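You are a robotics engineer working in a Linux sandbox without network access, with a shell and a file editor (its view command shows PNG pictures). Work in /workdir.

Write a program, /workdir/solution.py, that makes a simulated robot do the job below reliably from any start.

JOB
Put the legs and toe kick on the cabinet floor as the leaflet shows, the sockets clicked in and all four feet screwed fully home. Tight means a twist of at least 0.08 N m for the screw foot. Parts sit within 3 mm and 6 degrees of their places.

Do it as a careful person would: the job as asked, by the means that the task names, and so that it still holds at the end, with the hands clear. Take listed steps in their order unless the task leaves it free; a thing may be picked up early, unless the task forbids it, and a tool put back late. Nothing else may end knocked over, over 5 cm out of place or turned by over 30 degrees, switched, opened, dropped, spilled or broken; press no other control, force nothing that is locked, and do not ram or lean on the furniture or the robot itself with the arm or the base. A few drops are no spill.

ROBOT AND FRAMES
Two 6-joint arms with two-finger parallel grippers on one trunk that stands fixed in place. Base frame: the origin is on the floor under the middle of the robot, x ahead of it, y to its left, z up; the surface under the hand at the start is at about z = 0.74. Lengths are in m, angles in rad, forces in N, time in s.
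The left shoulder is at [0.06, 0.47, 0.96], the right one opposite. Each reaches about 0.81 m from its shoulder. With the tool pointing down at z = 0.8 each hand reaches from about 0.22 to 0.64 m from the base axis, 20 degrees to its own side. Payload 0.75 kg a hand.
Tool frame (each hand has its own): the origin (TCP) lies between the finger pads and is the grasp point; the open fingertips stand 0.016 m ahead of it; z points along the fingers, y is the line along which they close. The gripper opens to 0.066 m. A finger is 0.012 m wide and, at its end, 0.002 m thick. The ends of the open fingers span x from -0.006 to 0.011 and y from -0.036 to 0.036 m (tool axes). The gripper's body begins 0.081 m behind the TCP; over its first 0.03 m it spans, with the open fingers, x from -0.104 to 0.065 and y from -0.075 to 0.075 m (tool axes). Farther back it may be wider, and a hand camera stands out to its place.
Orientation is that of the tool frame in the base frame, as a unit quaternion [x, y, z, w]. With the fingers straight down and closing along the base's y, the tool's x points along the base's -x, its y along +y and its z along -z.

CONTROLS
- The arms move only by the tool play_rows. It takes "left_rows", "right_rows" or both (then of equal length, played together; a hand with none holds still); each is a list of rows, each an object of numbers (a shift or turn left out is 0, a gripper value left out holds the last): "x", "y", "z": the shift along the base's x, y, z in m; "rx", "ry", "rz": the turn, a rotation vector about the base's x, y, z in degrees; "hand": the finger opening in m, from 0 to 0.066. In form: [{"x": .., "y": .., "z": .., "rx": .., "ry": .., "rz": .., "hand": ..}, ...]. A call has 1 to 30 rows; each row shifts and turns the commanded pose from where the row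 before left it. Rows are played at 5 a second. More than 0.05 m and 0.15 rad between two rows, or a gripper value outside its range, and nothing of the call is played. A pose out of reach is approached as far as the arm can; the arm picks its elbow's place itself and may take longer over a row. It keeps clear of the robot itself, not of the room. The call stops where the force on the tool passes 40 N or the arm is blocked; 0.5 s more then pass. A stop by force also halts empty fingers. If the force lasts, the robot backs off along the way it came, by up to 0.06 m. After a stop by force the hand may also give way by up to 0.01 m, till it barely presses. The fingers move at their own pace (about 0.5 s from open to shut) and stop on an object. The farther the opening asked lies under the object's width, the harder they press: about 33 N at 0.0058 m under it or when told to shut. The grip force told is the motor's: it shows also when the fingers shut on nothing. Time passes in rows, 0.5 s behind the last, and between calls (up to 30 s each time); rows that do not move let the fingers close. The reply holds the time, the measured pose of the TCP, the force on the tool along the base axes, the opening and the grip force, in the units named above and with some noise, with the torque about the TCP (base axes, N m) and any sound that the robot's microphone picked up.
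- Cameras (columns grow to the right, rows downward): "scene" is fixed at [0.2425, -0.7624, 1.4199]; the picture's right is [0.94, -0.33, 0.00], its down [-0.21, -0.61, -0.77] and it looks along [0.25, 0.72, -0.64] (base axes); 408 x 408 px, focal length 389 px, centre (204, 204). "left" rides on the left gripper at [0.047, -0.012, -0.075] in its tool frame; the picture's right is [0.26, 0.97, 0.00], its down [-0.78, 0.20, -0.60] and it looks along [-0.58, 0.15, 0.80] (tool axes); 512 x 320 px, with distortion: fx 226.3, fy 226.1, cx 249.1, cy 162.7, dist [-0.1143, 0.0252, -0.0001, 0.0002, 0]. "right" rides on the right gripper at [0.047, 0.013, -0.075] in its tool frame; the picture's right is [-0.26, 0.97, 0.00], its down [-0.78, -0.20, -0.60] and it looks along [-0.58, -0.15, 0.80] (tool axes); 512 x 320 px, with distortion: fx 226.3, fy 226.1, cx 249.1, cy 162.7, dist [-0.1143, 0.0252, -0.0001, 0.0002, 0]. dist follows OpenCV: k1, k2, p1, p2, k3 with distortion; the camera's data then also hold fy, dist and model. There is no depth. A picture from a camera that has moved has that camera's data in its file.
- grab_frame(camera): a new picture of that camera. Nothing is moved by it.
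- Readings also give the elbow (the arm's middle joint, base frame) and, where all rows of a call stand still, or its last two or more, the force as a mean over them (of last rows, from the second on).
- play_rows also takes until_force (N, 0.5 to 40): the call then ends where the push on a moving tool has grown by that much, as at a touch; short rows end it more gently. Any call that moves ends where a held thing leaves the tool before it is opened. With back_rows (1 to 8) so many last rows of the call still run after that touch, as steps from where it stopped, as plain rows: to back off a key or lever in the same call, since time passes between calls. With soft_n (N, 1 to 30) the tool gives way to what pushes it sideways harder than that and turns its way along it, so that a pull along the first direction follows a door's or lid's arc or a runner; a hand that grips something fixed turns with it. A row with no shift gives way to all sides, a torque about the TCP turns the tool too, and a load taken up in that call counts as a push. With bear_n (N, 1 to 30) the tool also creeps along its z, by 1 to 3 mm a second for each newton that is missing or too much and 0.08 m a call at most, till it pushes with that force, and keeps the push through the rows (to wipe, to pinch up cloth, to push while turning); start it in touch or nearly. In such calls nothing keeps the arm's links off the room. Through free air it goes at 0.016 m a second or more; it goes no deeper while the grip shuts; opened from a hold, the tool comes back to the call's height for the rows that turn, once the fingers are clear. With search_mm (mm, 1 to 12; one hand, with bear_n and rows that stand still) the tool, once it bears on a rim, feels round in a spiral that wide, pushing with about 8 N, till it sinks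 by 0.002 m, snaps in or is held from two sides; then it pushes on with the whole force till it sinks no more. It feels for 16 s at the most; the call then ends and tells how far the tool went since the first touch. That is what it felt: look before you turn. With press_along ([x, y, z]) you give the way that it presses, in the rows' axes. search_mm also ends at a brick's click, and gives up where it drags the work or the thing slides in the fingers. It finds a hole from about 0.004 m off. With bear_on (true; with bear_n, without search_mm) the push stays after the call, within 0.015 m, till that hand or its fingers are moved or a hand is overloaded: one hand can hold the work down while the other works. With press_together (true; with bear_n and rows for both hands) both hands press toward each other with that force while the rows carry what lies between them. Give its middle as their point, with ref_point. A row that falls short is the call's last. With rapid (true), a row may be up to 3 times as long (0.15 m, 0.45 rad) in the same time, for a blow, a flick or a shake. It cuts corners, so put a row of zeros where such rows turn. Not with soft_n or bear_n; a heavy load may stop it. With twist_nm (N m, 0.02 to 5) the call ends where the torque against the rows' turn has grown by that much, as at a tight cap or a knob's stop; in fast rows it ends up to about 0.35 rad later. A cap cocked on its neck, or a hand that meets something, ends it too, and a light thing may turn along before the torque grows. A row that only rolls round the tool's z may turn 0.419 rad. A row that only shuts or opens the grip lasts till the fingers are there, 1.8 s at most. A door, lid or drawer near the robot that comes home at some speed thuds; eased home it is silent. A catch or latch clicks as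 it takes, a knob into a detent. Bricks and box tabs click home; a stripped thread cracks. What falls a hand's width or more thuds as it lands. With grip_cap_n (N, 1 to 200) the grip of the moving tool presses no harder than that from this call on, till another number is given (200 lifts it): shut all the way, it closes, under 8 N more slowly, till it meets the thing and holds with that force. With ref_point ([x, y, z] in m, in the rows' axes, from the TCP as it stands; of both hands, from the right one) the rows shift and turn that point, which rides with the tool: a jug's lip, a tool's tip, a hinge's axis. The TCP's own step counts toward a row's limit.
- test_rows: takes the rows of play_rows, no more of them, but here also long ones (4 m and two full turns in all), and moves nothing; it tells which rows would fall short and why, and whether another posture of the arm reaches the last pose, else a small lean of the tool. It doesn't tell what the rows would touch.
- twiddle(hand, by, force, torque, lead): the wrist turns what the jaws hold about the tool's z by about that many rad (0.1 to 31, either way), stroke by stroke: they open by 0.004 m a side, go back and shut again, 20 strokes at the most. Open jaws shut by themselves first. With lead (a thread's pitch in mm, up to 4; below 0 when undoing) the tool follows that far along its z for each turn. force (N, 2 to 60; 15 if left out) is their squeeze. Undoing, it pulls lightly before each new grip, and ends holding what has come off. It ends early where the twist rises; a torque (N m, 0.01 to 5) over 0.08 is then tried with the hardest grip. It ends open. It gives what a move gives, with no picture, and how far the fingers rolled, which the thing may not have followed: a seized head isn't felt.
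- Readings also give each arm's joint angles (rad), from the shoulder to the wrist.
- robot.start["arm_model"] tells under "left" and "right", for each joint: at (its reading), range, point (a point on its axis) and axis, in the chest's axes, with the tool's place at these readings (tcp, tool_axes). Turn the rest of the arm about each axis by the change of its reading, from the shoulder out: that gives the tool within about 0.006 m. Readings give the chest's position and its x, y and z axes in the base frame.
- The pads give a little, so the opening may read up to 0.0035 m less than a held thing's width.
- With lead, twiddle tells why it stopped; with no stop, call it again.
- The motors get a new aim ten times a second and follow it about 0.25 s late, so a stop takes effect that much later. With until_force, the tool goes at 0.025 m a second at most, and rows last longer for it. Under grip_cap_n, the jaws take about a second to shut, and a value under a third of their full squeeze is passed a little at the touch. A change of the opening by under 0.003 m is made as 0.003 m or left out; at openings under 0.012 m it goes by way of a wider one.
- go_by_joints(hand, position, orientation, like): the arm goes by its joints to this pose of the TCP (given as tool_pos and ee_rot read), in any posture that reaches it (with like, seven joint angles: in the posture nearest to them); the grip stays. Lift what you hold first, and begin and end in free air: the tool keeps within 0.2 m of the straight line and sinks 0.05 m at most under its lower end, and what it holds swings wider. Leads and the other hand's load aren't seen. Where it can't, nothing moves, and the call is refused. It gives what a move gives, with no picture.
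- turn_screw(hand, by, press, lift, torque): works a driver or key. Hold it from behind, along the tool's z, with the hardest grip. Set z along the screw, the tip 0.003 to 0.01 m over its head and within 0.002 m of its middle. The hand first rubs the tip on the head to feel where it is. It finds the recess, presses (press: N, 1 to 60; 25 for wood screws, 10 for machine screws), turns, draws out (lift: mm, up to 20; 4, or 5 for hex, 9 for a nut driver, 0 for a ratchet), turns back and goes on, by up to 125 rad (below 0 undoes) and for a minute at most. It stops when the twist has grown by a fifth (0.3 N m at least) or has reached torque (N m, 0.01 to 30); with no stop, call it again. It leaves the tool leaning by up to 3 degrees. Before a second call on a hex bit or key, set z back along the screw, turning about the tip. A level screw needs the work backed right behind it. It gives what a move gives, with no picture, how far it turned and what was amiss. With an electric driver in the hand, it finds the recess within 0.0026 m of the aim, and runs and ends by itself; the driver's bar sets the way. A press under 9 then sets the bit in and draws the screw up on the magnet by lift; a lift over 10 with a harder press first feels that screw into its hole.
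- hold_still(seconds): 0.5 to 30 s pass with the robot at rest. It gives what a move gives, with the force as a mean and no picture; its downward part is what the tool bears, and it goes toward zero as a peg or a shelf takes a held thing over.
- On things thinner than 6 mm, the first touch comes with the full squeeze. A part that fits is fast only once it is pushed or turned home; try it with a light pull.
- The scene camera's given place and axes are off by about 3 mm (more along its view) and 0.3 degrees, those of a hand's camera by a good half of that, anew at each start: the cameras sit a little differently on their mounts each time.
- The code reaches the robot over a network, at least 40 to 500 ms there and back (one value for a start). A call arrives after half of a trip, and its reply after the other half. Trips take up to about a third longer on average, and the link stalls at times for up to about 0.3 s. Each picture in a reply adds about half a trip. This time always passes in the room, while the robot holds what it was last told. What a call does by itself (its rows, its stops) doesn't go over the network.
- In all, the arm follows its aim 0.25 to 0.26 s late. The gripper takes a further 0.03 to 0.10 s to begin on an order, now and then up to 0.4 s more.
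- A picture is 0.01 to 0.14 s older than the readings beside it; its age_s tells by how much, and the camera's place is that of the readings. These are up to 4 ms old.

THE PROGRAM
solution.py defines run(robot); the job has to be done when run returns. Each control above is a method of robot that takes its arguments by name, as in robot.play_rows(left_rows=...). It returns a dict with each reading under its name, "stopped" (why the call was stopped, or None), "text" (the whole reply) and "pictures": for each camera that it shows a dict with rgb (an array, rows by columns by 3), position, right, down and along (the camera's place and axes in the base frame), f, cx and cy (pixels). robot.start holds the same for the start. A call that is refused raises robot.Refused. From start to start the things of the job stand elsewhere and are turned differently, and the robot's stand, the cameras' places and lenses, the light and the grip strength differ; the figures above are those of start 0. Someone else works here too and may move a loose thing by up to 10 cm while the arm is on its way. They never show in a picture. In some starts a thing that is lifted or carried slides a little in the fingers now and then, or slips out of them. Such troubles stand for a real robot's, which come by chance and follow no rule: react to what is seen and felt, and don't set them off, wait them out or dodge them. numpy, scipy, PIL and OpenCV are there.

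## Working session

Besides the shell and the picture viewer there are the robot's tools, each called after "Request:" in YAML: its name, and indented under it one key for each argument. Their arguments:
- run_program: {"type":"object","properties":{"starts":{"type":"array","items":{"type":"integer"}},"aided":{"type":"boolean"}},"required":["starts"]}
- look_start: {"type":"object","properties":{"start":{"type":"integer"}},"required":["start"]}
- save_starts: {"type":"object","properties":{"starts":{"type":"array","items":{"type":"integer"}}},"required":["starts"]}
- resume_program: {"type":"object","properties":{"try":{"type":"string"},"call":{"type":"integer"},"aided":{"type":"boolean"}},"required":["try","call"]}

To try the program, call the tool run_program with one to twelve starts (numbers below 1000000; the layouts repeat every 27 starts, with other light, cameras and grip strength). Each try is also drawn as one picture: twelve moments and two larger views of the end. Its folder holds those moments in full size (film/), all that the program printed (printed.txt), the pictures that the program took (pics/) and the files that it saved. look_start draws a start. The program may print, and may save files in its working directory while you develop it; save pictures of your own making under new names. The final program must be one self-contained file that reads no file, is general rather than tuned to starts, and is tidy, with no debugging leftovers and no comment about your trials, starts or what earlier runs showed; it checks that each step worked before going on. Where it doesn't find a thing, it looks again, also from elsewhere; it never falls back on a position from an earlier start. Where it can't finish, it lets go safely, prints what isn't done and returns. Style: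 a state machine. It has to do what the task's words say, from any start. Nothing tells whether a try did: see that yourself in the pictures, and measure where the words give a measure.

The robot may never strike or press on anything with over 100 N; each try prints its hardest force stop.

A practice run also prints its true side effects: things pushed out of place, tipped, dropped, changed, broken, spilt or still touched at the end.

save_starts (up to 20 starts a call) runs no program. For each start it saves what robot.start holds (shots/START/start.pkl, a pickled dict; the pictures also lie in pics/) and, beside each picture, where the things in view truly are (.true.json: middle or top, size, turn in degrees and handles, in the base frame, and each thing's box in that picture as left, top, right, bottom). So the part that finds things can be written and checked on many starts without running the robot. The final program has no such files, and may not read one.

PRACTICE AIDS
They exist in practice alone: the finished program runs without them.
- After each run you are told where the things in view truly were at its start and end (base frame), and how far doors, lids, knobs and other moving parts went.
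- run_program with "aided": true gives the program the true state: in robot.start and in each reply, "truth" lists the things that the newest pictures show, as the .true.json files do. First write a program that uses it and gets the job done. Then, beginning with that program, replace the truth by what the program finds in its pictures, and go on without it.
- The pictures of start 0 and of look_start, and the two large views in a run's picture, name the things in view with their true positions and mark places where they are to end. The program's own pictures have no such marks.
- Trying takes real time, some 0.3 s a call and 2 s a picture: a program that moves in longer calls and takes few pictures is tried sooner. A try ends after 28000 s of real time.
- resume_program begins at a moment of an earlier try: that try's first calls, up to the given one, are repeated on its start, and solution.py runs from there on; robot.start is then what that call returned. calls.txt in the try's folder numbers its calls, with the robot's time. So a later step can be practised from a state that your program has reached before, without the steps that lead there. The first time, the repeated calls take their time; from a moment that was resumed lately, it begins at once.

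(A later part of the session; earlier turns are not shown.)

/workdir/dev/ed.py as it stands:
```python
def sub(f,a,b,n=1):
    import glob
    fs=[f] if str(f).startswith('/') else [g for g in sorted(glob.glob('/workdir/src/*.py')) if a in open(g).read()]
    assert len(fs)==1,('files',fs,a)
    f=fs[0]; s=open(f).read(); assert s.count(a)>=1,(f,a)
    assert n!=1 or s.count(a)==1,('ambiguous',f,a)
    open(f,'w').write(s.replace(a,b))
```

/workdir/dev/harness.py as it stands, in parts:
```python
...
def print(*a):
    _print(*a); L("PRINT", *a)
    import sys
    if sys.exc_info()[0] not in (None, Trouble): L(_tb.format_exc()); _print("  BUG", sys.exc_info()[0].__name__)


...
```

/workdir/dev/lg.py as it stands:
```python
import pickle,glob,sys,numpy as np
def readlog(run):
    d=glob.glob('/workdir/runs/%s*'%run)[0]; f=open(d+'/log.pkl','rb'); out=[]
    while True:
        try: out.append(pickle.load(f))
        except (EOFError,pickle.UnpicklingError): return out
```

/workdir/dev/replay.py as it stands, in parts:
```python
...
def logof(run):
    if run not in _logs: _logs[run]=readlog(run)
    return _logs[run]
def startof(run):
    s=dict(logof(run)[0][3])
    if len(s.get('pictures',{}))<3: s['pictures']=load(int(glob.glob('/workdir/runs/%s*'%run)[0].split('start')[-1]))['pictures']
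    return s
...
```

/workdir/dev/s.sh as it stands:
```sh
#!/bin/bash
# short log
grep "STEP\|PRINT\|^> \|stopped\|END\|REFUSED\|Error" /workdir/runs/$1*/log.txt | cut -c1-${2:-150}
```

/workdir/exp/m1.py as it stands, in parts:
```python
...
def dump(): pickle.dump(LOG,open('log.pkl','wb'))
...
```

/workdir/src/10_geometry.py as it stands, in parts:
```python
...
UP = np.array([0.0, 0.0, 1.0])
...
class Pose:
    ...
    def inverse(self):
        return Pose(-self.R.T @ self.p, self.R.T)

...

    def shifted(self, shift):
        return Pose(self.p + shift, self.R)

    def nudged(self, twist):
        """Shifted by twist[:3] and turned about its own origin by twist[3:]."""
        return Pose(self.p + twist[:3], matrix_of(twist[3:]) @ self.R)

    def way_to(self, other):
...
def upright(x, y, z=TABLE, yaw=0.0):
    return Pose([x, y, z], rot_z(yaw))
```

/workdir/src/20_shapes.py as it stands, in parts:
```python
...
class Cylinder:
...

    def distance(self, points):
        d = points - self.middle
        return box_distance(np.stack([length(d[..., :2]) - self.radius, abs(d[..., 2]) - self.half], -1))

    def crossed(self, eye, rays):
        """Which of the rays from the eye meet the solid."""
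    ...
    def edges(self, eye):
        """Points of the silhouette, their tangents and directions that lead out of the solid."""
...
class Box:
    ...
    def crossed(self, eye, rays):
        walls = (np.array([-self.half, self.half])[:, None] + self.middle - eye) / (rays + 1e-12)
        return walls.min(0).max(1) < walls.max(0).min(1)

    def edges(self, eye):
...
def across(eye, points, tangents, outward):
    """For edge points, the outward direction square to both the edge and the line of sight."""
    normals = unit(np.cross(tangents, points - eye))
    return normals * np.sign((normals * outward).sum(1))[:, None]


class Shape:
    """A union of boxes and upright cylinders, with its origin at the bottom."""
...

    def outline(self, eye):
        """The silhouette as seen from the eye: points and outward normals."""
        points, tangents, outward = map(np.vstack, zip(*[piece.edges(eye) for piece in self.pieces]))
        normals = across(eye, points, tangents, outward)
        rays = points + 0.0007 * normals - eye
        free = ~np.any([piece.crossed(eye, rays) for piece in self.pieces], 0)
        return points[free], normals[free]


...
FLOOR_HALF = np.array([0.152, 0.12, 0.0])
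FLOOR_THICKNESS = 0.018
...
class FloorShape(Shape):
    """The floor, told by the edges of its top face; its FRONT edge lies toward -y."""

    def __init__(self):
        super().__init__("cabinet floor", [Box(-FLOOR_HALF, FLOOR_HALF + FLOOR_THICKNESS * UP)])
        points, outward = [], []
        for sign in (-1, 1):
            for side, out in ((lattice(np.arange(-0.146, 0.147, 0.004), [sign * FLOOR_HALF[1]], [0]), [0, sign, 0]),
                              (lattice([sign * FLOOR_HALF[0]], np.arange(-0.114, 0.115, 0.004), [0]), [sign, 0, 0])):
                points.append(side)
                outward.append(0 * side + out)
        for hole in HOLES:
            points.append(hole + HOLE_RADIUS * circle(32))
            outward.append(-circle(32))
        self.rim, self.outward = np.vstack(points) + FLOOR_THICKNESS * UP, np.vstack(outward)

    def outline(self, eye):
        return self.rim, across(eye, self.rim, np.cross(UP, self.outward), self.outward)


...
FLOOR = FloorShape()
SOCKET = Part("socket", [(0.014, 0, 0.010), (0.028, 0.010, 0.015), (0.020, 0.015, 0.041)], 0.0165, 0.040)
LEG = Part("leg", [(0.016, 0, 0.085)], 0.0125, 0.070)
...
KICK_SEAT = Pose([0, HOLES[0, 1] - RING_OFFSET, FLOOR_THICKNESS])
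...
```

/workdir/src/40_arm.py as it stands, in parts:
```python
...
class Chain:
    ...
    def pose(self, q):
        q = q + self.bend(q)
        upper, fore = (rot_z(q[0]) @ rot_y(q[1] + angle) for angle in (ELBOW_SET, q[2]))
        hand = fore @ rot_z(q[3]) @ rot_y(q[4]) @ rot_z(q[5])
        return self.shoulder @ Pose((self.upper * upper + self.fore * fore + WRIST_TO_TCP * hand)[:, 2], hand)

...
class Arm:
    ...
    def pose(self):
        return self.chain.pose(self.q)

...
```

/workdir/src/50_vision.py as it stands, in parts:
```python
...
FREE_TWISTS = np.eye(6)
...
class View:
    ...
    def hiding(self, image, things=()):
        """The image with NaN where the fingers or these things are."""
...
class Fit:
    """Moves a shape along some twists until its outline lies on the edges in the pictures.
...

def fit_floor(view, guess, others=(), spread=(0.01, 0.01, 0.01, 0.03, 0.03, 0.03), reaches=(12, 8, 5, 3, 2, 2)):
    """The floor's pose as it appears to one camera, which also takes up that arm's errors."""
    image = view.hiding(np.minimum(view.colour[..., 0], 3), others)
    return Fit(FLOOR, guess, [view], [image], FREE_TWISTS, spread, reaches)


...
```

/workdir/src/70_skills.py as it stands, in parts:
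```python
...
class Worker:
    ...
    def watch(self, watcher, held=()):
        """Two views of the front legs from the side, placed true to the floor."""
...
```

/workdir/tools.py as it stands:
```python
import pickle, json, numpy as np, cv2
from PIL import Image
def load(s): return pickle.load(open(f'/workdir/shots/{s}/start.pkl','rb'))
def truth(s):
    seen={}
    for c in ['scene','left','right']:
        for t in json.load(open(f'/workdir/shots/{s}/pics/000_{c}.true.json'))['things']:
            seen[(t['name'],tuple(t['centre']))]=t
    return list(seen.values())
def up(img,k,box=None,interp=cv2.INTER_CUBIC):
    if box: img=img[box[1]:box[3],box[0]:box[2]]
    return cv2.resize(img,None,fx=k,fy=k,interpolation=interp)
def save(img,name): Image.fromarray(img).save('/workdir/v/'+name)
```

```bash
cd /workdir; dev/s.sh 040_start1/ 2>/dev/null | tail -3; grep "STEP\|PRINT\|^> \|stopped\|END" runs/040_start1/log.txt | cut -c1-150 | grep -n "KICK" -A3 | head -24; cat dev/track.py | head -20; cat dev/pics.py
```

```text
41:STEP KICK call 383 t805 cpu14
42-> pick_kick L <[-60.    0.   69.9] y-5.9 l50.2> <[-60.    0.   69.9] y-5.9 l50.2> #383
43-> stand_kick L <[490. 330. 740.] y-90.0 l0.0> #394
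44:STEP KICK call 404 t858 cpu21
45-> pick_kick L <[ 0.  0. 70.] y180.0 l0.0> <[ 0.  0. 70.] y180.0 l0.0> #404
46:PRINT KICK: the left hand missed the toe kick
47-STEP RECOVER call 412 t877 cpu22
48-> take_stock #416
49:STEP KICK call 476 t1081 cpu25
50:PRINT KICK: the toe kick is not found
51-STEP RECOVER call 476 t1081 cpu25
52-> take_stock #478
53:STEP KICK call 538 t1284 cpu28
54:PRINT KICK: the toe kick is not found
55-STEP RECOVER call 538 t1284 cpu28
56-> take_stock #540
57:STEP KICK call 600 t1487 cpu31
58:PRINT KICK: the toe kick is not found
59-STEP RECOVER call 600 t1487 cpu31
60-> take_stock #602
61:STEP KICK call 662 t1690 cpu34
62:PRINT KICK: the toe kick is not found
63-STEP RECOVER call 662 t1690 cpu34
64-> take_stock #664
"""track.py RUN name from to: true pose of a thing by call"""
import sys; sys.path[:0]=['/workdir/dev','/workdir']
from lg import *
import numpy as np
last=None
for name,n,k,r in readlog(sys.argv[1]):
    if int(sys.argv[3])<=n<=int(sys.argv[4]) and r.get('truth'):
        c=[(t['centre'],t['yaw'],t.get('tilt'),t['size']) for t in r['truth'] if sys.argv[2] in t['name']]
        d=[x for x in c if last is None or x not in last]
        if d: print(n,*d)
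        last=c
"""pics.py RUN n1,n2,... [zoom]: pictures of those calls, with truth lines"""
import sys; sys.path[:0]=['/workdir/dev','/workdir']
from lg import *
from tools import *
L={n:(name,k,r) for name,n,k,r in readlog(sys.argv[1])}; ims=[]
for n in map(int,sys.argv[2].split(',')):
    while L[n][0]!='grab_frame': n-=1
    name,k,r=L[n]; im=r['pictures'][k['camera']]['rgb']; im=(255*(im/255.)**.7).astype(np.uint8); cv2.putText(im,'%d %s'%(n,k['camera']),(4,14),0,.5,(255,255,0),1); ims.append(im)
    if len(sys.argv)>3:
        for t in r.get('truth',[]):
            if any(w in t['name'] for w in sys.argv[3].split(',')): print(n,t['name'],t['centre'],t['yaw'],t.get('tilt'),t['size'])
c=min(3,len(ims)) if len(ims)!=4 else 2
while len(ims)%c: ims.append(ims[0]*0)
im=np.vstack([np.hstack(ims[i:i+c]) for i in range(0,len(ims),c)])
save(up(im,1.5) if c<3 else im,'a.png')
```

```bash
cd /workdir && cat dev/lg.py; sed -n '/STEP KICK call 383/,/STEP RECOVER call 412/p' runs/040_start1/log.txt | cut -c1-170; mv runs/040_start1 /tmp/x1 2>/dev/null; mv /tmp/x1 runs/040_start1; python dev/track.py 040_start1 kick 383 420
```

```text
import pickle,glob,sys,numpy as np
def readlog(run):
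    d=glob.glob('/workdir/runs/%s*'%run)[0]; f=open(d+'/log.pkl','rb'); out=[]
    while True:
        try: out.append(pickle.load(f))
        except (EOFError,pickle.UnpicklingError): return out
STEP KICK call 383 t805 cpu14
> pick_kick L <[-60.    0.   69.9] y-5.9 l50.2> <[-60.    0.   69.9] y-5.9 l50.2> #383
  #384 t818 l 23  p [508.4 131.8 987.5] F [-18.4  14.6  -5.5] M [ -1. -20.  -6.] o66.0 
  #386 t825 l 30  p [549.7  77.4 890.4] F [-16.2   8.9   1.8] M [ 29.  14. -23.] o38.1 
  #387 t829 l 17  p [587.7  73.5 856. ] F [-28.1  13.5   2.8] M [-14. -23.  27.] o38.1 
  > approach L <[598.9  82.7 809.9] y-95.5 l50.2> #388
    #389 t831 l 4  p [587.7  71.5 816.1] F [ 7.  -3.2  4.3] M [ 13.  22. -34.] o38.1 
    #390 t832 l 5  p [584.8  71.  802.3] F [-0.3  0.6  5.2] M [ 13.  20. -23.] o38.1 
      #391 t834 l 3  p [583.8  74.4 796.2] F [11.6 -5.2  2.6] M [  5.  24. -26.] o38.1 
      #392 t835 l 3  p [584.9  73.  800.1] F [-3.   0.9 -9.1] M [  6. -32.  25.] o38.1 
    =settle#392 1.1
  #393 t836 l 4  p [583.5  71.5 801.6] F [ 1.7 -2.2 -2.2] M [-7.  1. 40.] o11.6 
  #394 t838 l 6  p [587.3  73.5 843.6] F [ 10.2  -4.8 -11. ] M [ -1. -22.  28.] o11.6 
> stand_kick L <[490. 330. 740.] y-90.0 l0.0> #394
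  #395 t844 l 27  p [476.5 383.3 865.5] F [ 16.4   1.5 -10.6] M [ 52. -23.  16.] o11.6 
  #396 t846 l 8  p [478.3 383.  828.9] F [-9.6 -0.4  3.8] M [  0.  26. -32.] o11.6 
    #397 t848 l 4  p [477.7 383.4 824.4] F [2.3 1.1 2.4] M [ -7.  15. -12.] o11.6 
    #398 t849 l 4  p [476.6 383.2 819.3] F [2.7 2.2 3.9] M [  0.  22. -32.] o11.6 
    #399 t851 l 4  p [476.7 382.8 813.7] F [4.  1.8 4. ] M [ -6.  25. -29.] o11.6 
    #400 t852 l 4  p [475.4 382.8 808.4] F [3.3 0.2 3.3] M [  2.  18. -22.] o11.6 
    #401 t854 l 4  p [476.7 382.5 803.7] F [-9.5  0.2  4.8] M [-16.  23. -30.] o11.6 
    #402 t855 l 4  p [477.2 382.5 803.6] F [-17.   -0.2  12.3] M [  9.  33. -20.] o11.6 
  =lower#402 10.2
  #403 t857 l 4  p [477.9 382.8 800.8] F [-6.   0.1  6.2] M [-15.  21. -31.] o35.4 
  #404 t858 l 5  p [476.6 383.2 849.7] F [ 0.6 -0.3 -8.8] M [ 5. -9. 10.] o35.4 
STEP KICK call 404 t858 cpu21
> pick_kick L <[ 0.  0. 70.] y180.0 l0.0> <[ 0.  0. 70.] y180.0 l0.0> #404
  #405 t865 l 30  p [382.2 372.2 983.1] F [14.4 -4.2  2.5] M [ 0. 31. 10.] o66.0 
  #406 t866 l 2  p [381.1 372.4 983.5] F [14.9 -4.8  1.8] M [ 5. 31.  9.] o66.0 
  #408 t872 l 26  p [488.3 328.4 870.1] F [-14.8   5.7   1.2] M [-6. -4.  2.] o36.0 
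  > approach L <[496.7 329.4 810. ] y90.0 l0.0> #409
    #410 t874 l 4  p [494.8 326.4 825.1] F [-15.9   7.    3.3] M [ 8. 41.  1.] o36.0 
    #411 t876 l 5  p [496.  325.4 811.6] F [ 1.5 -1.7  5.4] M [19. 35.  1.] o36.0 
    =settle#411 1.0
  #412 t877 l 4  p [496.2 325.9 810.6] F [-4.1  0.8  4.5] M [15.  5. -7.] o0.0 
PRINT KICK: the left hand missed the toe kick
STEP RECOVER call 412 t877 cpu22
383 ([0.3, -0.001, 0.855], -90.0, 4, [0.304, 0.064, 0.082])
384 ([0.302, -0.003, 0.849], -90.0, 4, [0.304, 0.064, 0.082])
385 ([0.3, 0.0, 0.845], -90.0, 4, [0.304, 0.064, 0.082])
387 ([0.299, 0.0, 0.844], -90.0, 4, [0.304, 0.064, 0.082])
389 ([0.299, 0.0, 0.843], -90.0, 4, [0.304, 0.064, 0.082])
390 ([0.301, 0.0, 0.844], -91.0, 4, [0.304, 0.064, 0.082])
391 ([0.302, 0.001, 0.845], -91.0, 4, [0.304, 0.064, 0.082])
392 ([0.302, 0.002, 0.843], -90.0, 5, [0.304, 0.064, 0.082])
394 ([0.301, 0.002, 0.841], -90.0, 4, [0.304, 0.064, 0.082])
397 ([0.3, -0.002, 0.844], -91.0, 4, [0.304, 0.064, 0.082])
398 ([0.299, -0.001, 0.844], -90.0, 4, [0.304, 0.064, 0.082])
399 ([0.3, 0.001, 0.847], -91.0, 5, [0.304, 0.064, 0.082])
400 ([0.301, 0.0, 0.844], -91.0, 5, [0.304, 0.064, 0.082])
401 ([0.301, 0.001, 0.843], -91.0, 5, [0.304, 0.064, 0.082])
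403 ([0.3, 0.0, 0.841], -91.0, 5, [0.304, 0.064, 0.082])
404 ([0.3, 0.0, 0.84], -91.0, 5, [0.304, 0.064, 0.082])
406 ([0.302, 0.0, 0.846], -91.0, 5, [0.304, 0.064, 0.082])
407 ([0.303, 0.002, 0.848], -91.0, 5, [0.304, 0.064, 0.082])
408 ([0.301, 0.001, 0.846], -91.0, 4, [0.304, 0.064, 0.082])
409 ([0.3, 0.003, 0.842], -91.0, 5, [0.304, 0.064, 0.082])
410 ([0.302, 0.001, 0.837], -91.0, 4, [0.304, 0.064, 0.082])
411 ([0.303, 0.002, 0.835], -91.0, 6, [0.304, 0.064, 0.082])
415 ([0.303, 0.002, 0.834], -91.0, 6, [0.304, 0.064, 0.082])
417 ([0.301, 0.002, 0.835], -91.0, 6, [0.304, 0.064, 0.082])
418 ([0.302, 0.0, 0.847], -91.0, 5, [0.304, 0.064, 0.082])
419 ([0.302, 0.0, 0.845], -91.0, 5, [0.304, 0.064, 0.082])
420 ([0.302, 0.003, 0.844], -90.0, 5, [0.304, 0.064, 0.082])
```

```bash
cd /workdir && sed -i "s|d=glob.glob('/workdir/runs/%s\*'%run)\[0\]|d=sorted(glob.glob('/workdir/runs/%s*'%run))[0]|" dev/lg.py dev/replay.py && sed -i "s|int(glob.glob('/workdir/runs/%s\*'%run)\[0\]|int(sorted(glob.glob('/workdir/runs/%s*'%run))[0]|" dev/replay.py && cat > dev/s.sh <<'E'
#!/bin/bash
# short log
grep "STEP\|PRINT\|^> \|stopped\|END\|REFUSED\|Error" $(ls -d /workdir/runs/$1* | head -1)/log.txt | cut -c1-${2:-150}
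E
python dev/track.py 040_start1 kick 383 420; python dev/pics.py 040_start1 385,388,407,409
```

```text
383 ([0.621, 0.02, 0.781], -90.0, 0, [0.304, 0.064, 0.082])
393 ([0.621, 0.019, 0.782], -90.0, 2, [0.304, 0.064, 0.082])
394 ([0.624, 0.02, 0.825], -90.0, 4, [0.304, 0.064, 0.082])
395 ([0.515, 0.329, 0.846], -90.0, 5, [0.304, 0.064, 0.082])
396 ([0.517, 0.329, 0.809], -90.0, 5, [0.304, 0.064, 0.082])
397 ([0.517, 0.329, 0.804], -91.0, 5, [0.304, 0.064, 0.082])
398 ([0.516, 0.329, 0.799], -91.0, 5, [0.304, 0.064, 0.082])
399 ([0.516, 0.329, 0.793], -90.0, 5, [0.304, 0.064, 0.082])
400 ([0.515, 0.329, 0.788], -90.0, 5, [0.304, 0.064, 0.082])
401 ([0.516, 0.328, 0.783], -90.0, 5, [0.304, 0.064, 0.082])
403 ([0.52, 0.328, 0.781], -90.0, 1, [0.304, 0.064, 0.082])
404 ([0.52, 0.328, 0.781], -90.0, 0, [0.304, 0.064, 0.082])
408 ([0.577, 0.27, 0.758], -88.0, 41, [0.304, 0.064, 0.082])
```

View /workdir/v/a.png

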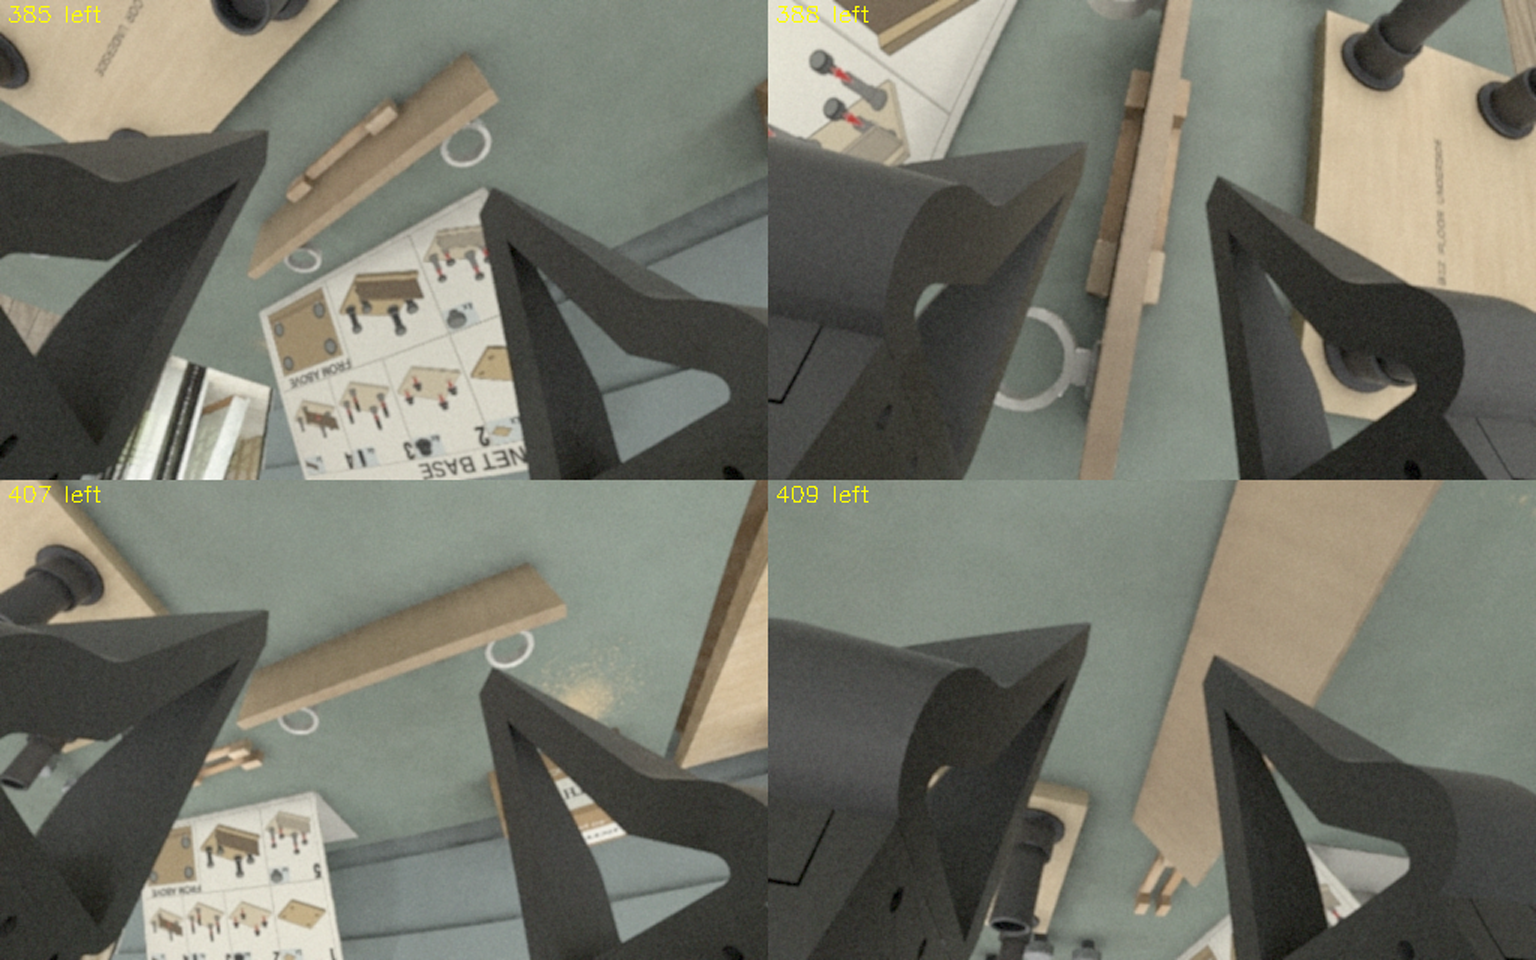

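```bash
cd /workdir && dev/s.sh 040_start8 | grep -A40 "STEP KICK" | head -24; python dev/track.py 040_start8 kick 380 640 | awk 'NR<40' | cut -c1-50 | paste - - - ; echo; dev/s.sh 040_start2 | sed -n '/STEP KICK/,$p' | head -70
```

```text
STEP KICK call 374 t803 cpu15
> pick_kick L <[45.   0.  66.7] y166.3 l38.3> <[45.  0. 70.] y180.0 l30.0> #374
> stand_kick L <[580. 330. 740.] y75.0 l0.0> #389
  #390 t851 l 23  p [669.2 153.4 851.6] F [-32.2  14.2  -1.3] M [ -9. -24.  12.] o11.6 stopped in row 2 (left hand): the force on the tool passed its 
STEP KICK call 403 t873 cpu21
> pick_kick L <[ 0.  0. 70.] y180.0 l0.0> <[ 0.  0. 70.] y180.0 l0.0> #403
> hang_kick L #413
STEP KICK call 482 t1029 cpu23
> check_kick #482
STEP KICK call 487 t1043 cpu23
> pick_kick R <[ 0.  0. 70.] y-0.0 l0.0> <[ 0.  0. 70.] y-0.0 l0.0> #487
PRINT KICK: the toe kick is not where it was
STEP RECOVER call 492 t1058 cpu23
> take_stock #496
STEP KICK call 525 t1155 cpu24
> check_kick #525
STEP KICK call 531 t1174 cpu24
> pick_kick L <[ 0.  0. 70.] y180.0 l0.0> <[ 0.  0. 70.] y180.0 l0.0> #531
PRINT KICK: the toe kick is not where it was
STEP RECOVER call 536 t1187 cpu24
> take_stock #540
STEP KICK call 568 t1277 cpu25
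> check_kick #568
STEP KICK call 574 t1295 cpu25
380 ([0.662, 0.107, 0.781], 98.0, 0, [0.304, 0.064	388 ([0.67, 0.108, 0.773], 97.0, 24, [0.304, 0.064	389 ([0.668, 0.109, 0.812], 97.0, 24, [0.304, 0.06
390 ([0.664, 0.112, 0.82], 97.0, 24, [0.304, 0.064	391 ([0.663, 0.112, 0.819], 97.0, 24, [0.304, 0.06	392 ([0.558, 0.34, 0.84], 76.0, 2, [0.304, 0.064, 
393 ([0.561, 0.339, 0.815], 75.0, 2, [0.304, 0.064	394 ([0.557, 0.338, 0.807], 75.0, 2, [0.304, 0.064	395 ([0.559, 0.339, 0.804], 75.0, 2, [0.304, 0.064
396 ([0.559, 0.34, 0.799], 75.0, 2, [0.304, 0.064,	397 ([0.559, 0.337, 0.795], 75.0, 2, [0.304, 0.064	398 ([0.558, 0.34, 0.79], 75.0, 2, [0.304, 0.064, 
399 ([0.558, 0.338, 0.785], 75.0, 1, [0.304, 0.064	400 ([0.56, 0.338, 0.781], 75.0, 0, [0.304, 0.064,	401 ([0.56, 0.338, 0.781], 75.0, 1, [0.304, 0.064,
402 ([0.561, 0.337, 0.781], 75.0, 0, [0.304, 0.064	412 ([0.56, 0.337, 0.781], 75.0, 0, [0.304, 0.064,	413 ([0.557, 0.339, 0.82], 75.0, 1, [0.304, 0.064,
414 ([0.484, 0.175, 0.92], -11.0, 2, [0.304, 0.064	415 ([0.339, 0.022, 0.884], -98.0, 5, [0.304, 0.06	416 ([0.338, 0.023, 0.882], -98.0, 5, [0.304, 0.06
418 ([0.338, 0.023, 0.881], -98.0, 5, [0.304, 0.06	419 ([0.338, 0.023, 0.88], -98.0, 5, [0.304, 0.064	421 ([0.34, 0.025, 0.864], -98.0, 4, [0.304, 0.064
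422 ([0.339, 0.024, 0.863], -98.0, 4, [0.304, 0.06	423 ([0.338, 0.025, 0.861], -98.0, 4, [0.304, 0.06	424 ([0.338, 0.026, 0.857], -98.0, 4, [0.304, 0.06
425 ([0.339, 0.026, 0.852], -98.0, 4, [0.304, 0.06	426 ([0.338, 0.026, 0.843], -98.0, 4, [0.304, 0.06	428 ([0.337, 0.027, 0.841], -98.0, 4, [0.304, 0.06
429 ([0.336, 0.027, 0.841], -98.0, 4, [0.304, 0.06	431 ([0.336, 0.028, 0.845], -98.0, 4, [0.304, 0.06	432 ([0.341, 0.025, 0.848], -98.0, 5, [0.304, 0.06
433 ([0.339, 0.026, 0.848], -98.0, 5, [0.304, 0.06	434 ([0.341, 0.027, 0.845], -98.0, 5, [0.304, 0.06	435 ([0.338, 0.026, 0.841], -98.0, 5, [0.304, 0.06
436 ([0.34, 0.026, 0.838], -98.0, 5, [0.304, 0.064	437 ([0.339, 0.027, 0.832], -98.0, 6, [0.304, 0.06	438 ([0.34, 0.026, 0.831], -98.0, 6, [0.304, 0.064

STEP KICK call 372 t873 cpu14
> slide_kick R <[147.    0.   69.9] y-175.8 l40.3> <[147.    0.   69.9] y-175.8 l40.3> [16] #372
STEP KICK call 384 t905 cpu14
> pick_kick R <[ 0.   0.  69.9] y-177.1 l30.4> <[ 0.   0.  69.9] y-177.1 l30.4> #384
> stand_kick R <[ 535. -360.  740.] y-90.0 l0.0> #395
STEP KICK call 406 t963 cpu16
> pick_kick R <[ 0.  0. 70.] y-0.0 l0.0> <[ 0.  0. 70.] y-0.0 l0.0> #406
> hang_kick R #415
STEP KICK call 490 t1137 cpu17
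> check_kick #490
STEP KICK call 496 t1154 cpu17
> pick_kick R <[ 0.  0. 70.] y-0.0 l0.0> <[ 0.  0. 70.] y-0.0 l0.0> #496
> hang_kick R #505
PRINT KICK: the cabinet floor is not where it was
STEP RECOVER call 532 t1237 cpu18
> stand_kick R <[ 541.1 -357.4  740. ] y-90.0 l0.0> #534
> take_stock #545
STEP KICK call 576 t1369 cpu20
> pick_kick R <[ 0.  0. 70.] y-0.0 l0.0> <[ 0.  0. 70.] y-0.0 l0.0> #576
> hang_kick R #586
PRINT KICK: the cabinet floor is not where it was
STEP RECOVER call 666 t1552 cpu21
> stand_kick R <[ 543.5 -351.2  740. ] y-91.1 l0.0> #668
> take_stock #679
STEP KICK call 710 t1685 cpu23
> pick_kick R <[ 0.  0. 70.] y-0.0 l0.0> <[ 0.  0. 70.] y-0.0 l0.0> #710
> hang_kick R #719
STEP KICK call 861 t1989 cpu25
> check_kick #861
STEP KICK call 866 t2005 cpu25
> pick_kick R <[ 0.  0. 70.] y-0.0 l0.0> <[ 0.  0. 70.] y-0.0 l0.0> #866
> hang_kick R #876
PRINT KICK: the toe kick does not go over the legs
STEP RECOVER call 1038 t2349 cpu28
> stand_kick R <[ 542.6 -347.2  740. ] y-92.0 l0.0> #1040
> take_stock #1051
STEP KICK call 1082 t2483 cpu30
> pick_kick R <[ 0.  0. 70.] y-0.0 l0.0> <[ 0.  0. 70.] y-0.0 l0.0> #1082
> hang_kick R #1091
STEP KICK call 1129 t2588 cpu31
> check_kick #1129
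STEP KICK call 1134 t2604 cpu31
> pick_kick R <[ 0.  0. 70.] y-0.0 l0.0> <[ 0.  0. 70.] y-0.0 l0.0> #1134
> hang_kick R #1143
PRINT KICK: the cabinet floor is not where it was
STEP RECOVER call 1188 t2723 cpu32
> stand_kick R <[ 538.4 -359.2  740. ] y-93.0 l0.0> #1190
> take_stock #1202
STEP KICK call 1233 t2856 cpu34
> pick_kick R <[ 0.  0. 70.] y-0.0 l0.0> <[ 0.  0. 70.] y-0.0 l0.0> #1233
> hang_kick R #1242
PRINT KICK: the toe kick does not go over the legs
STEP RECOVER call 1369 t3136 cpu36
> stand_kick R <[ 536.  -349.8  740. ] y-96.5 l0.0> #1371
> take_stock #1381
STEP KICK call 1411 t3262 cpu38
> pick_kick R <[ 0.  0. 70.] y-0.0 l0.0> <[ 0.  0. 70.] y-0.0 l0.0> #1411
> hang_kick R #1420
STEP KICK call 1458 t3368 cpu38
> check_kick #1458
STEP FEET call 1463 t3384 cpu39
> pick R foot@<[ 394.1 -279.9  740.6] y0.0 l0.0> <[ 394.1 -279.9  773.6] y-150.5 l0.0> #1463
> insert R 3 #1470
STEP FEET call 1484 t3428 cpu39
> screw R 3 #1484
    #1526 t3515 r 20 {'bear_n': 17, 'twist_nm': 0.1} p [ 437.7 -127.8  868.4] F [-2.9 -3.3  0.1] M [ 35. -10.  -8.] o46.0 stopped in row 17 (right han
    #1528 t3520 r 15 {'bear_n': 21, 'twist_nm': 0.125} p [ 437.6 -128.2  868.2] F [-1.5 -2.2 -0.8] M [ 28.  -4. -10.] o46.0 stopped in row 8 (right ha
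STEP FEET call 1536 t3540 cpu39
> pick R foot@<[ 474.6 -301.4  740.4] y0.0 l0.0> <[ 474.6 -301.4  773.4] y-158.0 l0.0> #1536
> insert R 1 #1543
```

```bash
cd /workdir && cat > dev/hang.py <<'E'
"""hang.py RUN from to: calls of a hanging with the true ring mouths relative to the leg tops"""
exec(open('/workdir/dev/replay.py').read())
run,a,b=sys.argv[1],int(sys.argv[2]),int(sys.argv[3])
txt=open(sorted(glob.glob('/workdir/runs/%s*'%run))[0]+'/log.txt').read().split('\n')
for name,n,k,r in logof(run)[1:]:
    if a<=n<=b:
        T={t['name']:t for t in r.get('truth') or []}
        s=''
        if 'toe kick' in T and 'cabinet floor' in T:
            kk,f=T['toe kick'],T['cabinet floor']; F=upright(*f['centre'][:2],yaw=np.radians(f['yaw']))
            s='kick-seat %s yaw %.0f tilt %s floor %s %.0f %s'%(((F@KICK_SEAT).inverse@np.array(kk['centre'])-[0,.026,.041])*1e3,kk['yaw']-f['yaw'],kk['tilt'],np.array(f['centre'])*1e3,f['yaw'],f['tilt'])
        side='left' if 'left_rows' in k else 'right'
        if name=='grab_frame': print(n,'PIC',*[l.strip() for l in txt if 'held_kick#%d '%n in l or 'ring_rise#%d '%n in l or 'fit_floor#%d '%n in l])
        elif len(k.get(side+'_rows',[]))<12: print(n,side[0],np.array(r[side+'_tool_pos'])*1e3,'F',np.array(r[side+'_contact_force']).round(),s,*[l.strip().split('#')[0] for l in txt if 'lower#%d '%n in l or 'settle#%d '%n in l])
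E
python dev/hang.py 040_start2 415 496 | cut -c1-190
```

```text
415 r [ 541.8 -353.8  855.1] F [ -1.  -1. -12.] kick-seat [337.9 271.8  26. ] yaw 6 tilt 0 floor [387.  -1. 749.] -95 0
417 r [300.    9.9 911. ] F [3. 4. 4.] kick-seat [-0.9  2.2 82. ] yaw 0 tilt 5 floor [387.  -1. 749.] -95 0
419 PIC =fit_floor#419 <[387.8   3.7 739.9] y-95.7 l0.2> share 0.93 n 123
421 l [444.2 232.4 985.6] F [-15.   4.  -5.] kick-seat [ 0.2  0.3 77. ] yaw 0 tilt 4 floor [387.  -1. 749.] -95 0
422 PIC =fit_floor#422 <[386.9   5.8 741.8] y-95.8 l1.0> share 0.92 n 140 =fit_held_kick#422 <[304.7   7.8 835.9] y-95.5 l4.8> share 0.70 n 166
423 r [297.8  10.6 895.6] F [2. 4. 5.] kick-seat [-0.7 -0.8 66. ] yaw -1 tilt 4 floor [387.  -1. 749.] -95 0 =settle
424 r [297.5  10.6 889.8] F [ 1. -1.  2.] kick-seat [-0.7 -0.8 60. ] yaw 0 tilt 4 floor [387.  -1. 749.] -95 0
425 r [297.4  11.3 885.6] F [-0.  1.  2.] kick-seat [-1.7 -0.9 56. ] yaw 0 tilt 4 floor [387.  -1. 749.] -95 0
426 r [298.   10.5 881. ] F [2. 4. 4.] kick-seat [-0.7 -0.8 52. ] yaw 0 tilt 4 floor [387.  -1. 749.] -95 0
427 r [297.8   9.9 875.8] F [-4. -7.  0.] kick-seat [ 0.3 -0.7 46. ] yaw 0 tilt 4 floor [387.  -1. 749.] -95 0 =lower
428 PIC =fit_floor#428 <[386.8   5.8 742. ] y-95.8 l1.0> share 0.95 n 117
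430 l [232.2 233.7 978. ] F [11. -8.  3.] kick-seat [ 0.3 -0.7 45. ] yaw 0 tilt 4 floor [387.  -1. 749.] -95 0
431 PIC =fit_floor#431 <[388.1   3.5 739.3] y-95.6 l0.0> share 0.94 n 135 =fit_held_kick#431 <[301.1   2.7 803.7] y-95.0 l3.5> share 0.80 n 135
432 r [300.5  14.1 877.7] F [-12. -22.  -3.] kick-seat [-4.8  0.9 48. ] yaw -1 tilt 4 floor [387.  -1. 749.] -95 0
433 r [300.2  14.  875.1] F [-3. -6.  0.] kick-seat [-4.8  0.9 45. ] yaw -1 tilt 4 floor [387.  -1. 749.] -95 0
434 r [299.7  13.5 873.7] F [ -6. -11.  -2.] kick-seat [-3.7 -0.1 44. ] yaw -1 tilt 4 floor [387.  -1. 749.] -95 0 =settle
435 r [300.1  13.5 870.3] F [ -4. -11.   1.] kick-seat [-3.7 -0.1 40. ] yaw -1 tilt 4 floor [387.  -1. 749.] -95 0
436 r [302.3  15.  867.9] F [3. 3. 8.] kick-seat [-4.   2.9 38. ] yaw -1 tilt 5 floor [387.   0. 749.] -95 0 =lower
437 PIC =fit_floor#437 <[388.1   4.6 739.3] y-95.7 l0.1> share 0.95 n 139
439 l [443.2 232.7 987.1] F [-16.   4.  -4.] kick-seat [-4.   2.9 37. ] yaw -1 tilt 5 floor [387.   0. 749.] -95 0
440 PIC =fit_floor#440 <[386.5  -2.9 739.5] y-95.7 l0.0> share 0.96 n 114 =fit_held_kick#440 <[305.   12.4 796.9] y-96.7 l4.5> share 0.72 n 120
441 r [302.7  15.2 871.9] F [ 0. -1. -8.] kick-seat [-5.   2.8 42. ] yaw -1 tilt 5 floor [387.   0. 749.] -95 0
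442 r [297.1  13.1 873.2] F [11. 19. -5.] kick-seat [-2.6 -2.  43. ] yaw 0 tilt 4 floor [387.   0. 749.] -95 0
443 r [298.4  11.4 873.2] F [12. 22. -4.] kick-seat [-0.7 -0.8 43. ] yaw 0 tilt 4 floor [387.   0. 749.] -95 0 =settle
444 r [299.6  12.2 873. ] F [0. 2. 3.] kick-seat [-1.7  0.1 43. ] yaw 0 tilt 5 floor [387.   0. 749.] -95 0 =lower
445 PIC =fit_floor#445 <[386.9   6.7 742. ] y-95.9 l1.0> share 0.96 n 117
447 l [230.7 234.1 978.1] F [ 7. -4.  0.] kick-seat [-0.7  0.2 41. ] yaw 0 tilt 5 floor [387.   0. 749.] -95 0
448 PIC =fit_floor#448 <[388.3   4.2 739.7] y-95.7 l0.0> share 0.94 n 134 =fit_held_kick#448 <[300.4   5.3 799.4] y-95.2 l4.8> share 0.73 n 117
449 r [299.1  10.9 874.1] F [ 1.  2. -9.] kick-seat [-0.7  0.2 44. ] yaw 0 tilt 4 floor [387.   0. 749.] -95 0
450 r [301.   15.8 882.8] F [ -8. -20.  -3.] kick-seat [-4.9  1.8 53. ] yaw -1 tilt 4 floor [387.   0. 749.] -95 0
451 r [300.5  15.7 879.8] F [3. 3. 5.] kick-seat [-4.8  0.9 50. ] yaw -1 tilt 4 floor [387.   0. 749.] -95 0
452 r [299.4  15.2 873.5] F [-1. -4.  3.] kick-seat [-4.7 -0.1 44. ] yaw 0 tilt 4 floor [387.   0. 749.] -95 0 =settle
453 r [300.   17.4 870.2] F [-10. -20.  -1.] kick-seat [-5.8  0.8 40. ] yaw 0 tilt 4 floor [387.   1. 749.] -95 0
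454 r [300.9  18.2 867.6] F [-1.  1.  7.] kick-seat [-3.9  1.8 38. ] yaw 0 tilt 5 floor [387.   3. 749.] -96 0
455 r [301.2  17.9 865.1] F [ 4.  9. 12.] kick-seat [-3.9  1.8 36. ] yaw 0 tilt 6 floor [387.   3. 749.] -96 0
456 r [301.   17.8 864.6] F [ 6. 12. 14.] kick-seat [-2.9  1.9 36. ] yaw 0 tilt 6 floor [387.   3. 749.] -96 0 =lower
457 PIC =fit_floor#457 <[388.6   7.1 739.7] y-96.2 l0.1> share 0.94 n 150
459 l [444.8 232.9 986.5] F [-16.   4.  -4.] kick-seat [-2.8  0.9 35. ] yaw 0 tilt 6 floor [388.   3. 749.] -96 0
460 PIC =fit_floor#460 <[386.7   0.6 739.4] y-96.1 l0.1> share 0.97 n 117 =fit_held_kick#460 <[306.   18.7 794.6] y-96.2 l6.9> share 0.74 n 128
461 r [300.3  15.6 864.4] F [-4. -4. -8.] kick-seat [-1.7 -0.  35. ] yaw 1 tilt 6 floor [388.   3. 749.] -96 0
462 r [299.4  10.  874.3] F [-12. -20.  -3.] kick-seat [ 4.5 -1.4 44. ] yaw 1 tilt 6 floor [388.   3. 749.] -96 0
463 r [300.4  10.4 872.9] F [1. 9. 3.] kick-seat [ 4.5 -1.4 42. ] yaw 1 tilt 6 floor [388.   3. 749.] -96 0
464 r [301.1   7.7 873. ] F [12. 26. -2.] kick-seat [ 4.3 -0.4 42. ] yaw 0 tilt 6 floor [388.   1. 749.] -95 0 =settle
465 r [303.8   8.6 871. ] F [-1.  3.  4.] kick-seat [ 2.1  2.5 40. ] yaw -1 tilt 6 floor [388.   1. 749.] -95 0 =lower
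466 PIC =fit_floor#466 <[387.1   7.6 741.9] y-96.0 l0.9> share 0.84 n 105
468 l [230.8 233.1 978.2] F [ 8. -8.  3.] kick-seat [ 3.1  1.6 38. ] yaw 0 tilt 6 floor [388.   1. 749.] -95 0
469 PIC =fit_floor#469 <[388.5   4.9 739.4] y-95.8 l0.0> share 0.94 n 133 =fit_held_kick#469 <[305.4   0.9 801.7] y-94.0 l1.6> share 0.56 n 116
470 r [303.1   8.3 871.3] F [ -2.   0. -10.] kick-seat [ 3.1  1.6 40. ] yaw 0 tilt 6 floor [388.   1. 749.] -95 0
471 r [301.5  10.8 878.4] F [ -7. -15.  -2.] kick-seat [ 2.2  0.5 48. ] yaw -2 tilt 4 floor [388.   1. 749.] -95 0
472 r [299.6  11.6 873.9] F [2. 2. 3.] kick-seat [ 2.4 -1.5 44. ] yaw -2 tilt 3 floor [388.   1. 749.] -95 0
473 r [298.4  12.6 870.6] F [5. 6. 4.] kick-seat [ 0.5 -2.7 40. ] yaw -1 tilt 4 floor [388.   1. 749.] -95 0 =settle
474 r [298.4  13.1 867.9] F [2. 2. 3.] kick-seat [ 0.5 -2.7 38. ] yaw -1 tilt 4 floor [388.   1. 749.] -95 0
475 r [298.1  12.4 862.9] F [5. 5. 4.] kick-seat [ 0.5 -2.7 33. ] yaw -1 tilt 4 floor [388.   1. 749.] -95 0
476 r [297.4  11.5 856.8] F [ 1. -1.  2.] kick-seat [ 1.6 -3.6 27. ] yaw 0 tilt 4 floor [388.   1. 749.] -95 0 =lower
477 PIC =fit_floor#477 <[388.2   5.2 740.1] y-95.8 l0.2> share 0.94 n 152
479 l [443.8 233.3 986.2] F [-16.   5.  -3.] kick-seat [ 2.6 -3.5 25. ] yaw 0 tilt 3 floor [388.   1. 749.] -95 0
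480 PIC =fit_floor#480 <[387.2   7.4 741.8] y-95.9 l1.0> share 0.96 n 118 =fit_held_kick#480 <[296.8   1.9 785.1] y-95.5 l2.5> share 0.87 n 131
481 r [300.   17.9 855. ] F [-12. -25.  -4.] kick-seat [-2.7 -1.  25. ] yaw -1 tilt 2 floor [388.   1. 749.] -95 0
482 r [301.4  17.1 849.6] F [2. 5. 6.] kick-seat [-2.7  0.  20. ] yaw -1 tilt 2 floor [388.   1. 749.] -95 0
483 r [301.5  17.4 842.4] F [0. 0. 3.] kick-seat [-1.7  0.1 13. ] yaw -1 tilt 3 floor [388.   1. 749.] -95 0
484 r [301.4  17.2 835.3] F [2. 3. 5.] kick-seat [-1.7  0.1  5. ] yaw -1 tilt 3 floor [388.   1. 749.] -95 0
485 r [301.5  17.2 828.9] F [2. 4. 8.] kick-seat [-2.7  0.  -1. ] yaw -1 tilt 2 floor [388.   1. 749.] -95 0
486 r [301.5  17.3 828.8] F [ 7. 14. 12.] kick-seat [-2.7  0.  -1. ] yaw -1 tilt 2 floor [388.   1. 749.] -95 0 =lower
487 r [301.4  17.2 828.8] F [-0.  0. 12.] kick-seat [-2.7  0.  -1. ] yaw -1 tilt 2 floor [388.   1. 749.] -95 0
488 r [301.2  17.5 829.9] F [ -9. -18.  -4.] kick-seat [-2.7  0.   0. ] yaw -1 tilt 2 floor [388.   1. 749.] -95 0
489 r [301.3  18.3 830.8] F [ 1.  2. -1.] kick-seat [-2.7 -1.   0. ] yaw -1 tilt 1 floor [388.   1. 749.] -95 0
490 r [300.5  16.7 874.7] F [-2. -3. -8.] kick-seat [-2.7 -1.   0. ] yaw -1 tilt 1 floor [388.   1. 749.] -95 0
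492 r [ 299.5 -417.9 1024.8] F [10.  4.  4.] kick-seat [-2.7 -1.   0. ] yaw -1 tilt 1 floor [388.   1. 749.] -95 0
493 PIC =fit_floor#493 <[382.8   5.5 741.5] y-98.7 l0.3> share 0.63 n 74
495 l [231.7 233.7 978.3] F [11. -6.  2.] kick-seat [-2.7 -1.   0. ] yaw -1 tilt 1 floor [388.   1. 749.] -95 0
496 PIC =fit_floor#496 <[387.7   6.2 741.8] y-96.3 l0.7> share 0.97 n 167 =ring_rise#496 3.9 =ring_rise#496 -0.8
```

```bash
cd /workdir && cp -r src src_bak2 && cat > /tmp/a.py <<'E'
exec(open('/workdir/dev/ed.py').read())
sub(0,'''    def distance(self, points):
        d = points - self.middle
''','''    def shifted(self, shift):
        x, y, z = self.middle + shift
        return Cylinder(self.radius, z - self.half, z + self.half, x, y)

    def distance(self, points):
        d = points - self.middle
''')
sub(0,'''    def outline(self, eye):
        """The silhouette as seen from the eye: points and outward normals."""
        points, tangents, outward = map(np.vstack, zip(*[piece.edges(eye) for piece in self.pieces]))
        normals = across(eye, points, tangents, outward)
        rays = points + 0.0007 * normals - eye
        free = ~np.any([piece.crossed(eye, rays) for piece in self.pieces], 0)
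        return points[free], normals[free]
''','''    def covers(self, eye, points):
        return np.any([piece.crossed(eye, points - eye) for piece in self.pieces], 0)

    def outline(self, eye):
        """The silhouette as seen from the eye: points and outward normals."""
        points, tangents, outward = map(np.vstack, zip(*[piece.edges(eye) for piece in self.pieces]))
        normals = across(eye, points, tangents, outward)
        free = ~self.covers(eye, points + 0.0007 * normals)
        return points[free], normals[free]
''')
sub(0,'''    """The floor, told by the edges of its top face; its FRONT edge lies toward -y."""

    def __init__(self):
        super().__init__("cabinet floor", [Box(-FLOOR_HALF, FLOOR_HALF + FLOOR_THICKNESS * UP)])
''','''    """The floor, told by the edges of its top face and of the black pieces on it; its FRONT edge lies toward -y."""

    def __init__(self, black=()):
        super().__init__("cabinet floor", [Box(-FLOOR_HALF, FLOOR_HALF + FLOOR_THICKNESS * UP)])
        self.black = black and Shape("fittings", black)
''')
sub(0,'''        return self.rim, across(eye, self.rim, np.cross(UP, self.outward), self.outward)
''','''        """Points and normals that lead from light to dark."""
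        normals = across(eye, self.rim, np.cross(UP, self.outward), self.outward)
        if not self.black:
            return self.rim, normals
        free = ~self.black.covers(eye, self.rim + 0.003 * normals) & ~self.black.covers(eye, self.rim)
        points, outward = self.black.outline(eye)
        return np.vstack([self.rim[free], points]), np.vstack([normals[free], -outward])
''')
sub(0,'''def fit_floor(view, guess, others=(), spread=(0.01, 0.01, 0.01, 0.03, 0.03, 0.03), reaches=(12, 8, 5, 3, 2, 2)):
    """The floor's pose as it appears to one camera, which also takes up that arm's errors."""
    image = view.hiding(np.minimum(view.colour[..., 0], 3), others)
    return Fit(FLOOR, guess, [view], [image], FREE_TWISTS, spread, reaches)
''','''def fit_floor(view, guess, built=(), others=(), spread=(0.01, 0.01, 0.01, 0.03, 0.03, 0.03)):
    """The floor's pose as it appears to one camera, which also takes up that arm's errors."""
    black = [thing for thing in built if thing.shape in (SOCKET, LEG)]
    shape = FloorShape([piece.shifted(guess.inverse @ thing.pose.p) for thing in black for piece in thing.shape.pieces[-2:]])
    image = view.hiding(np.minimum(view.colour[..., 0], 3), [thing for thing in [*built, *others] if thing not in black])
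    return Fit(shape, guess, [view], [image], FREE_TWISTS, spread, (12, 8, 5, 3, 2, 2))
''')
E
python /tmp/a.py; cat > dev/watchset.py <<'E'
"""collects the watch views of runs into /tmp/watch.pkl: (run, kind, calls)"""
import re,glob,sys,pickle
out=[]
for d in sorted(sum([glob.glob('/workdir/runs/%s*'%r) for r in sys.argv[1:]],[])):
    txt=open(d+'/log.txt').read().split('\n'); fl=[]
    for l in txt:
        m=re.search(r'=fit_floor#(\d+)',l)
        if m: fl.append(int(m[1]))
        for kind,pat in (('held','=fit_held_kick#'),('hung','=ring_rise#'),('home','> is_home')):
            if pat in l and len(fl)>1 and (not out or out[-1][2]!=tuple(fl[-2:])) and fl[-1]-fl[-2]<6 and '#%d'%fl[-1] in l: out.append((d.split('/')[-1],kind,tuple(fl[-2:])))
pickle.dump(out,open('/tmp/watch.pkl','wb'))
from collections import Counter
print(Counter((r,k) for r,k,c in out))
E
python dev/watchset.py 040
```

```text
Counter({('040_start2', 'held'): 71, ('040_start14', 'home'): 12, ('040_start8', 'held'): 11, ('040_start3', 'home'): 8, ('040_start12', 'held'): 6, ('040_start13', 'home'): 6, ('040_start6', 'home'): 6, ('040_start8', 'home'): 6, ('040_start8', 'hung'): 5, ('040_start12', 'home'): 4, ('040_start13', 'held'): 4, ('040_start14', 'held'): 4, ('040_start2', 'hung'): 4, ('040_start6', 'held'): 4, ('040_start7', 'home'): 4, ('040_start10', 'held'): 3, ('040_start11', 'held'): 3, ('040_start3', 'held'): 3, ('040_start7', 'held'): 3, ('040_start9', 'held'): 3, ('040_start10', 'home'): 2, ('040_start9', 'home'): 2, ('040_start10', 'hung'): 1, ('040_start11', 'hung'): 1, ('040_start12', 'hung'): 1, ('040_start13', 'hung'): 1, ('040_start14', 'hung'): 1, ('040_start3', 'hung'): 1, ('040_start6', 'hung'): 1, ('040_start7', 'hung'): 1, ('040_start9', 'hung'): 1})
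```

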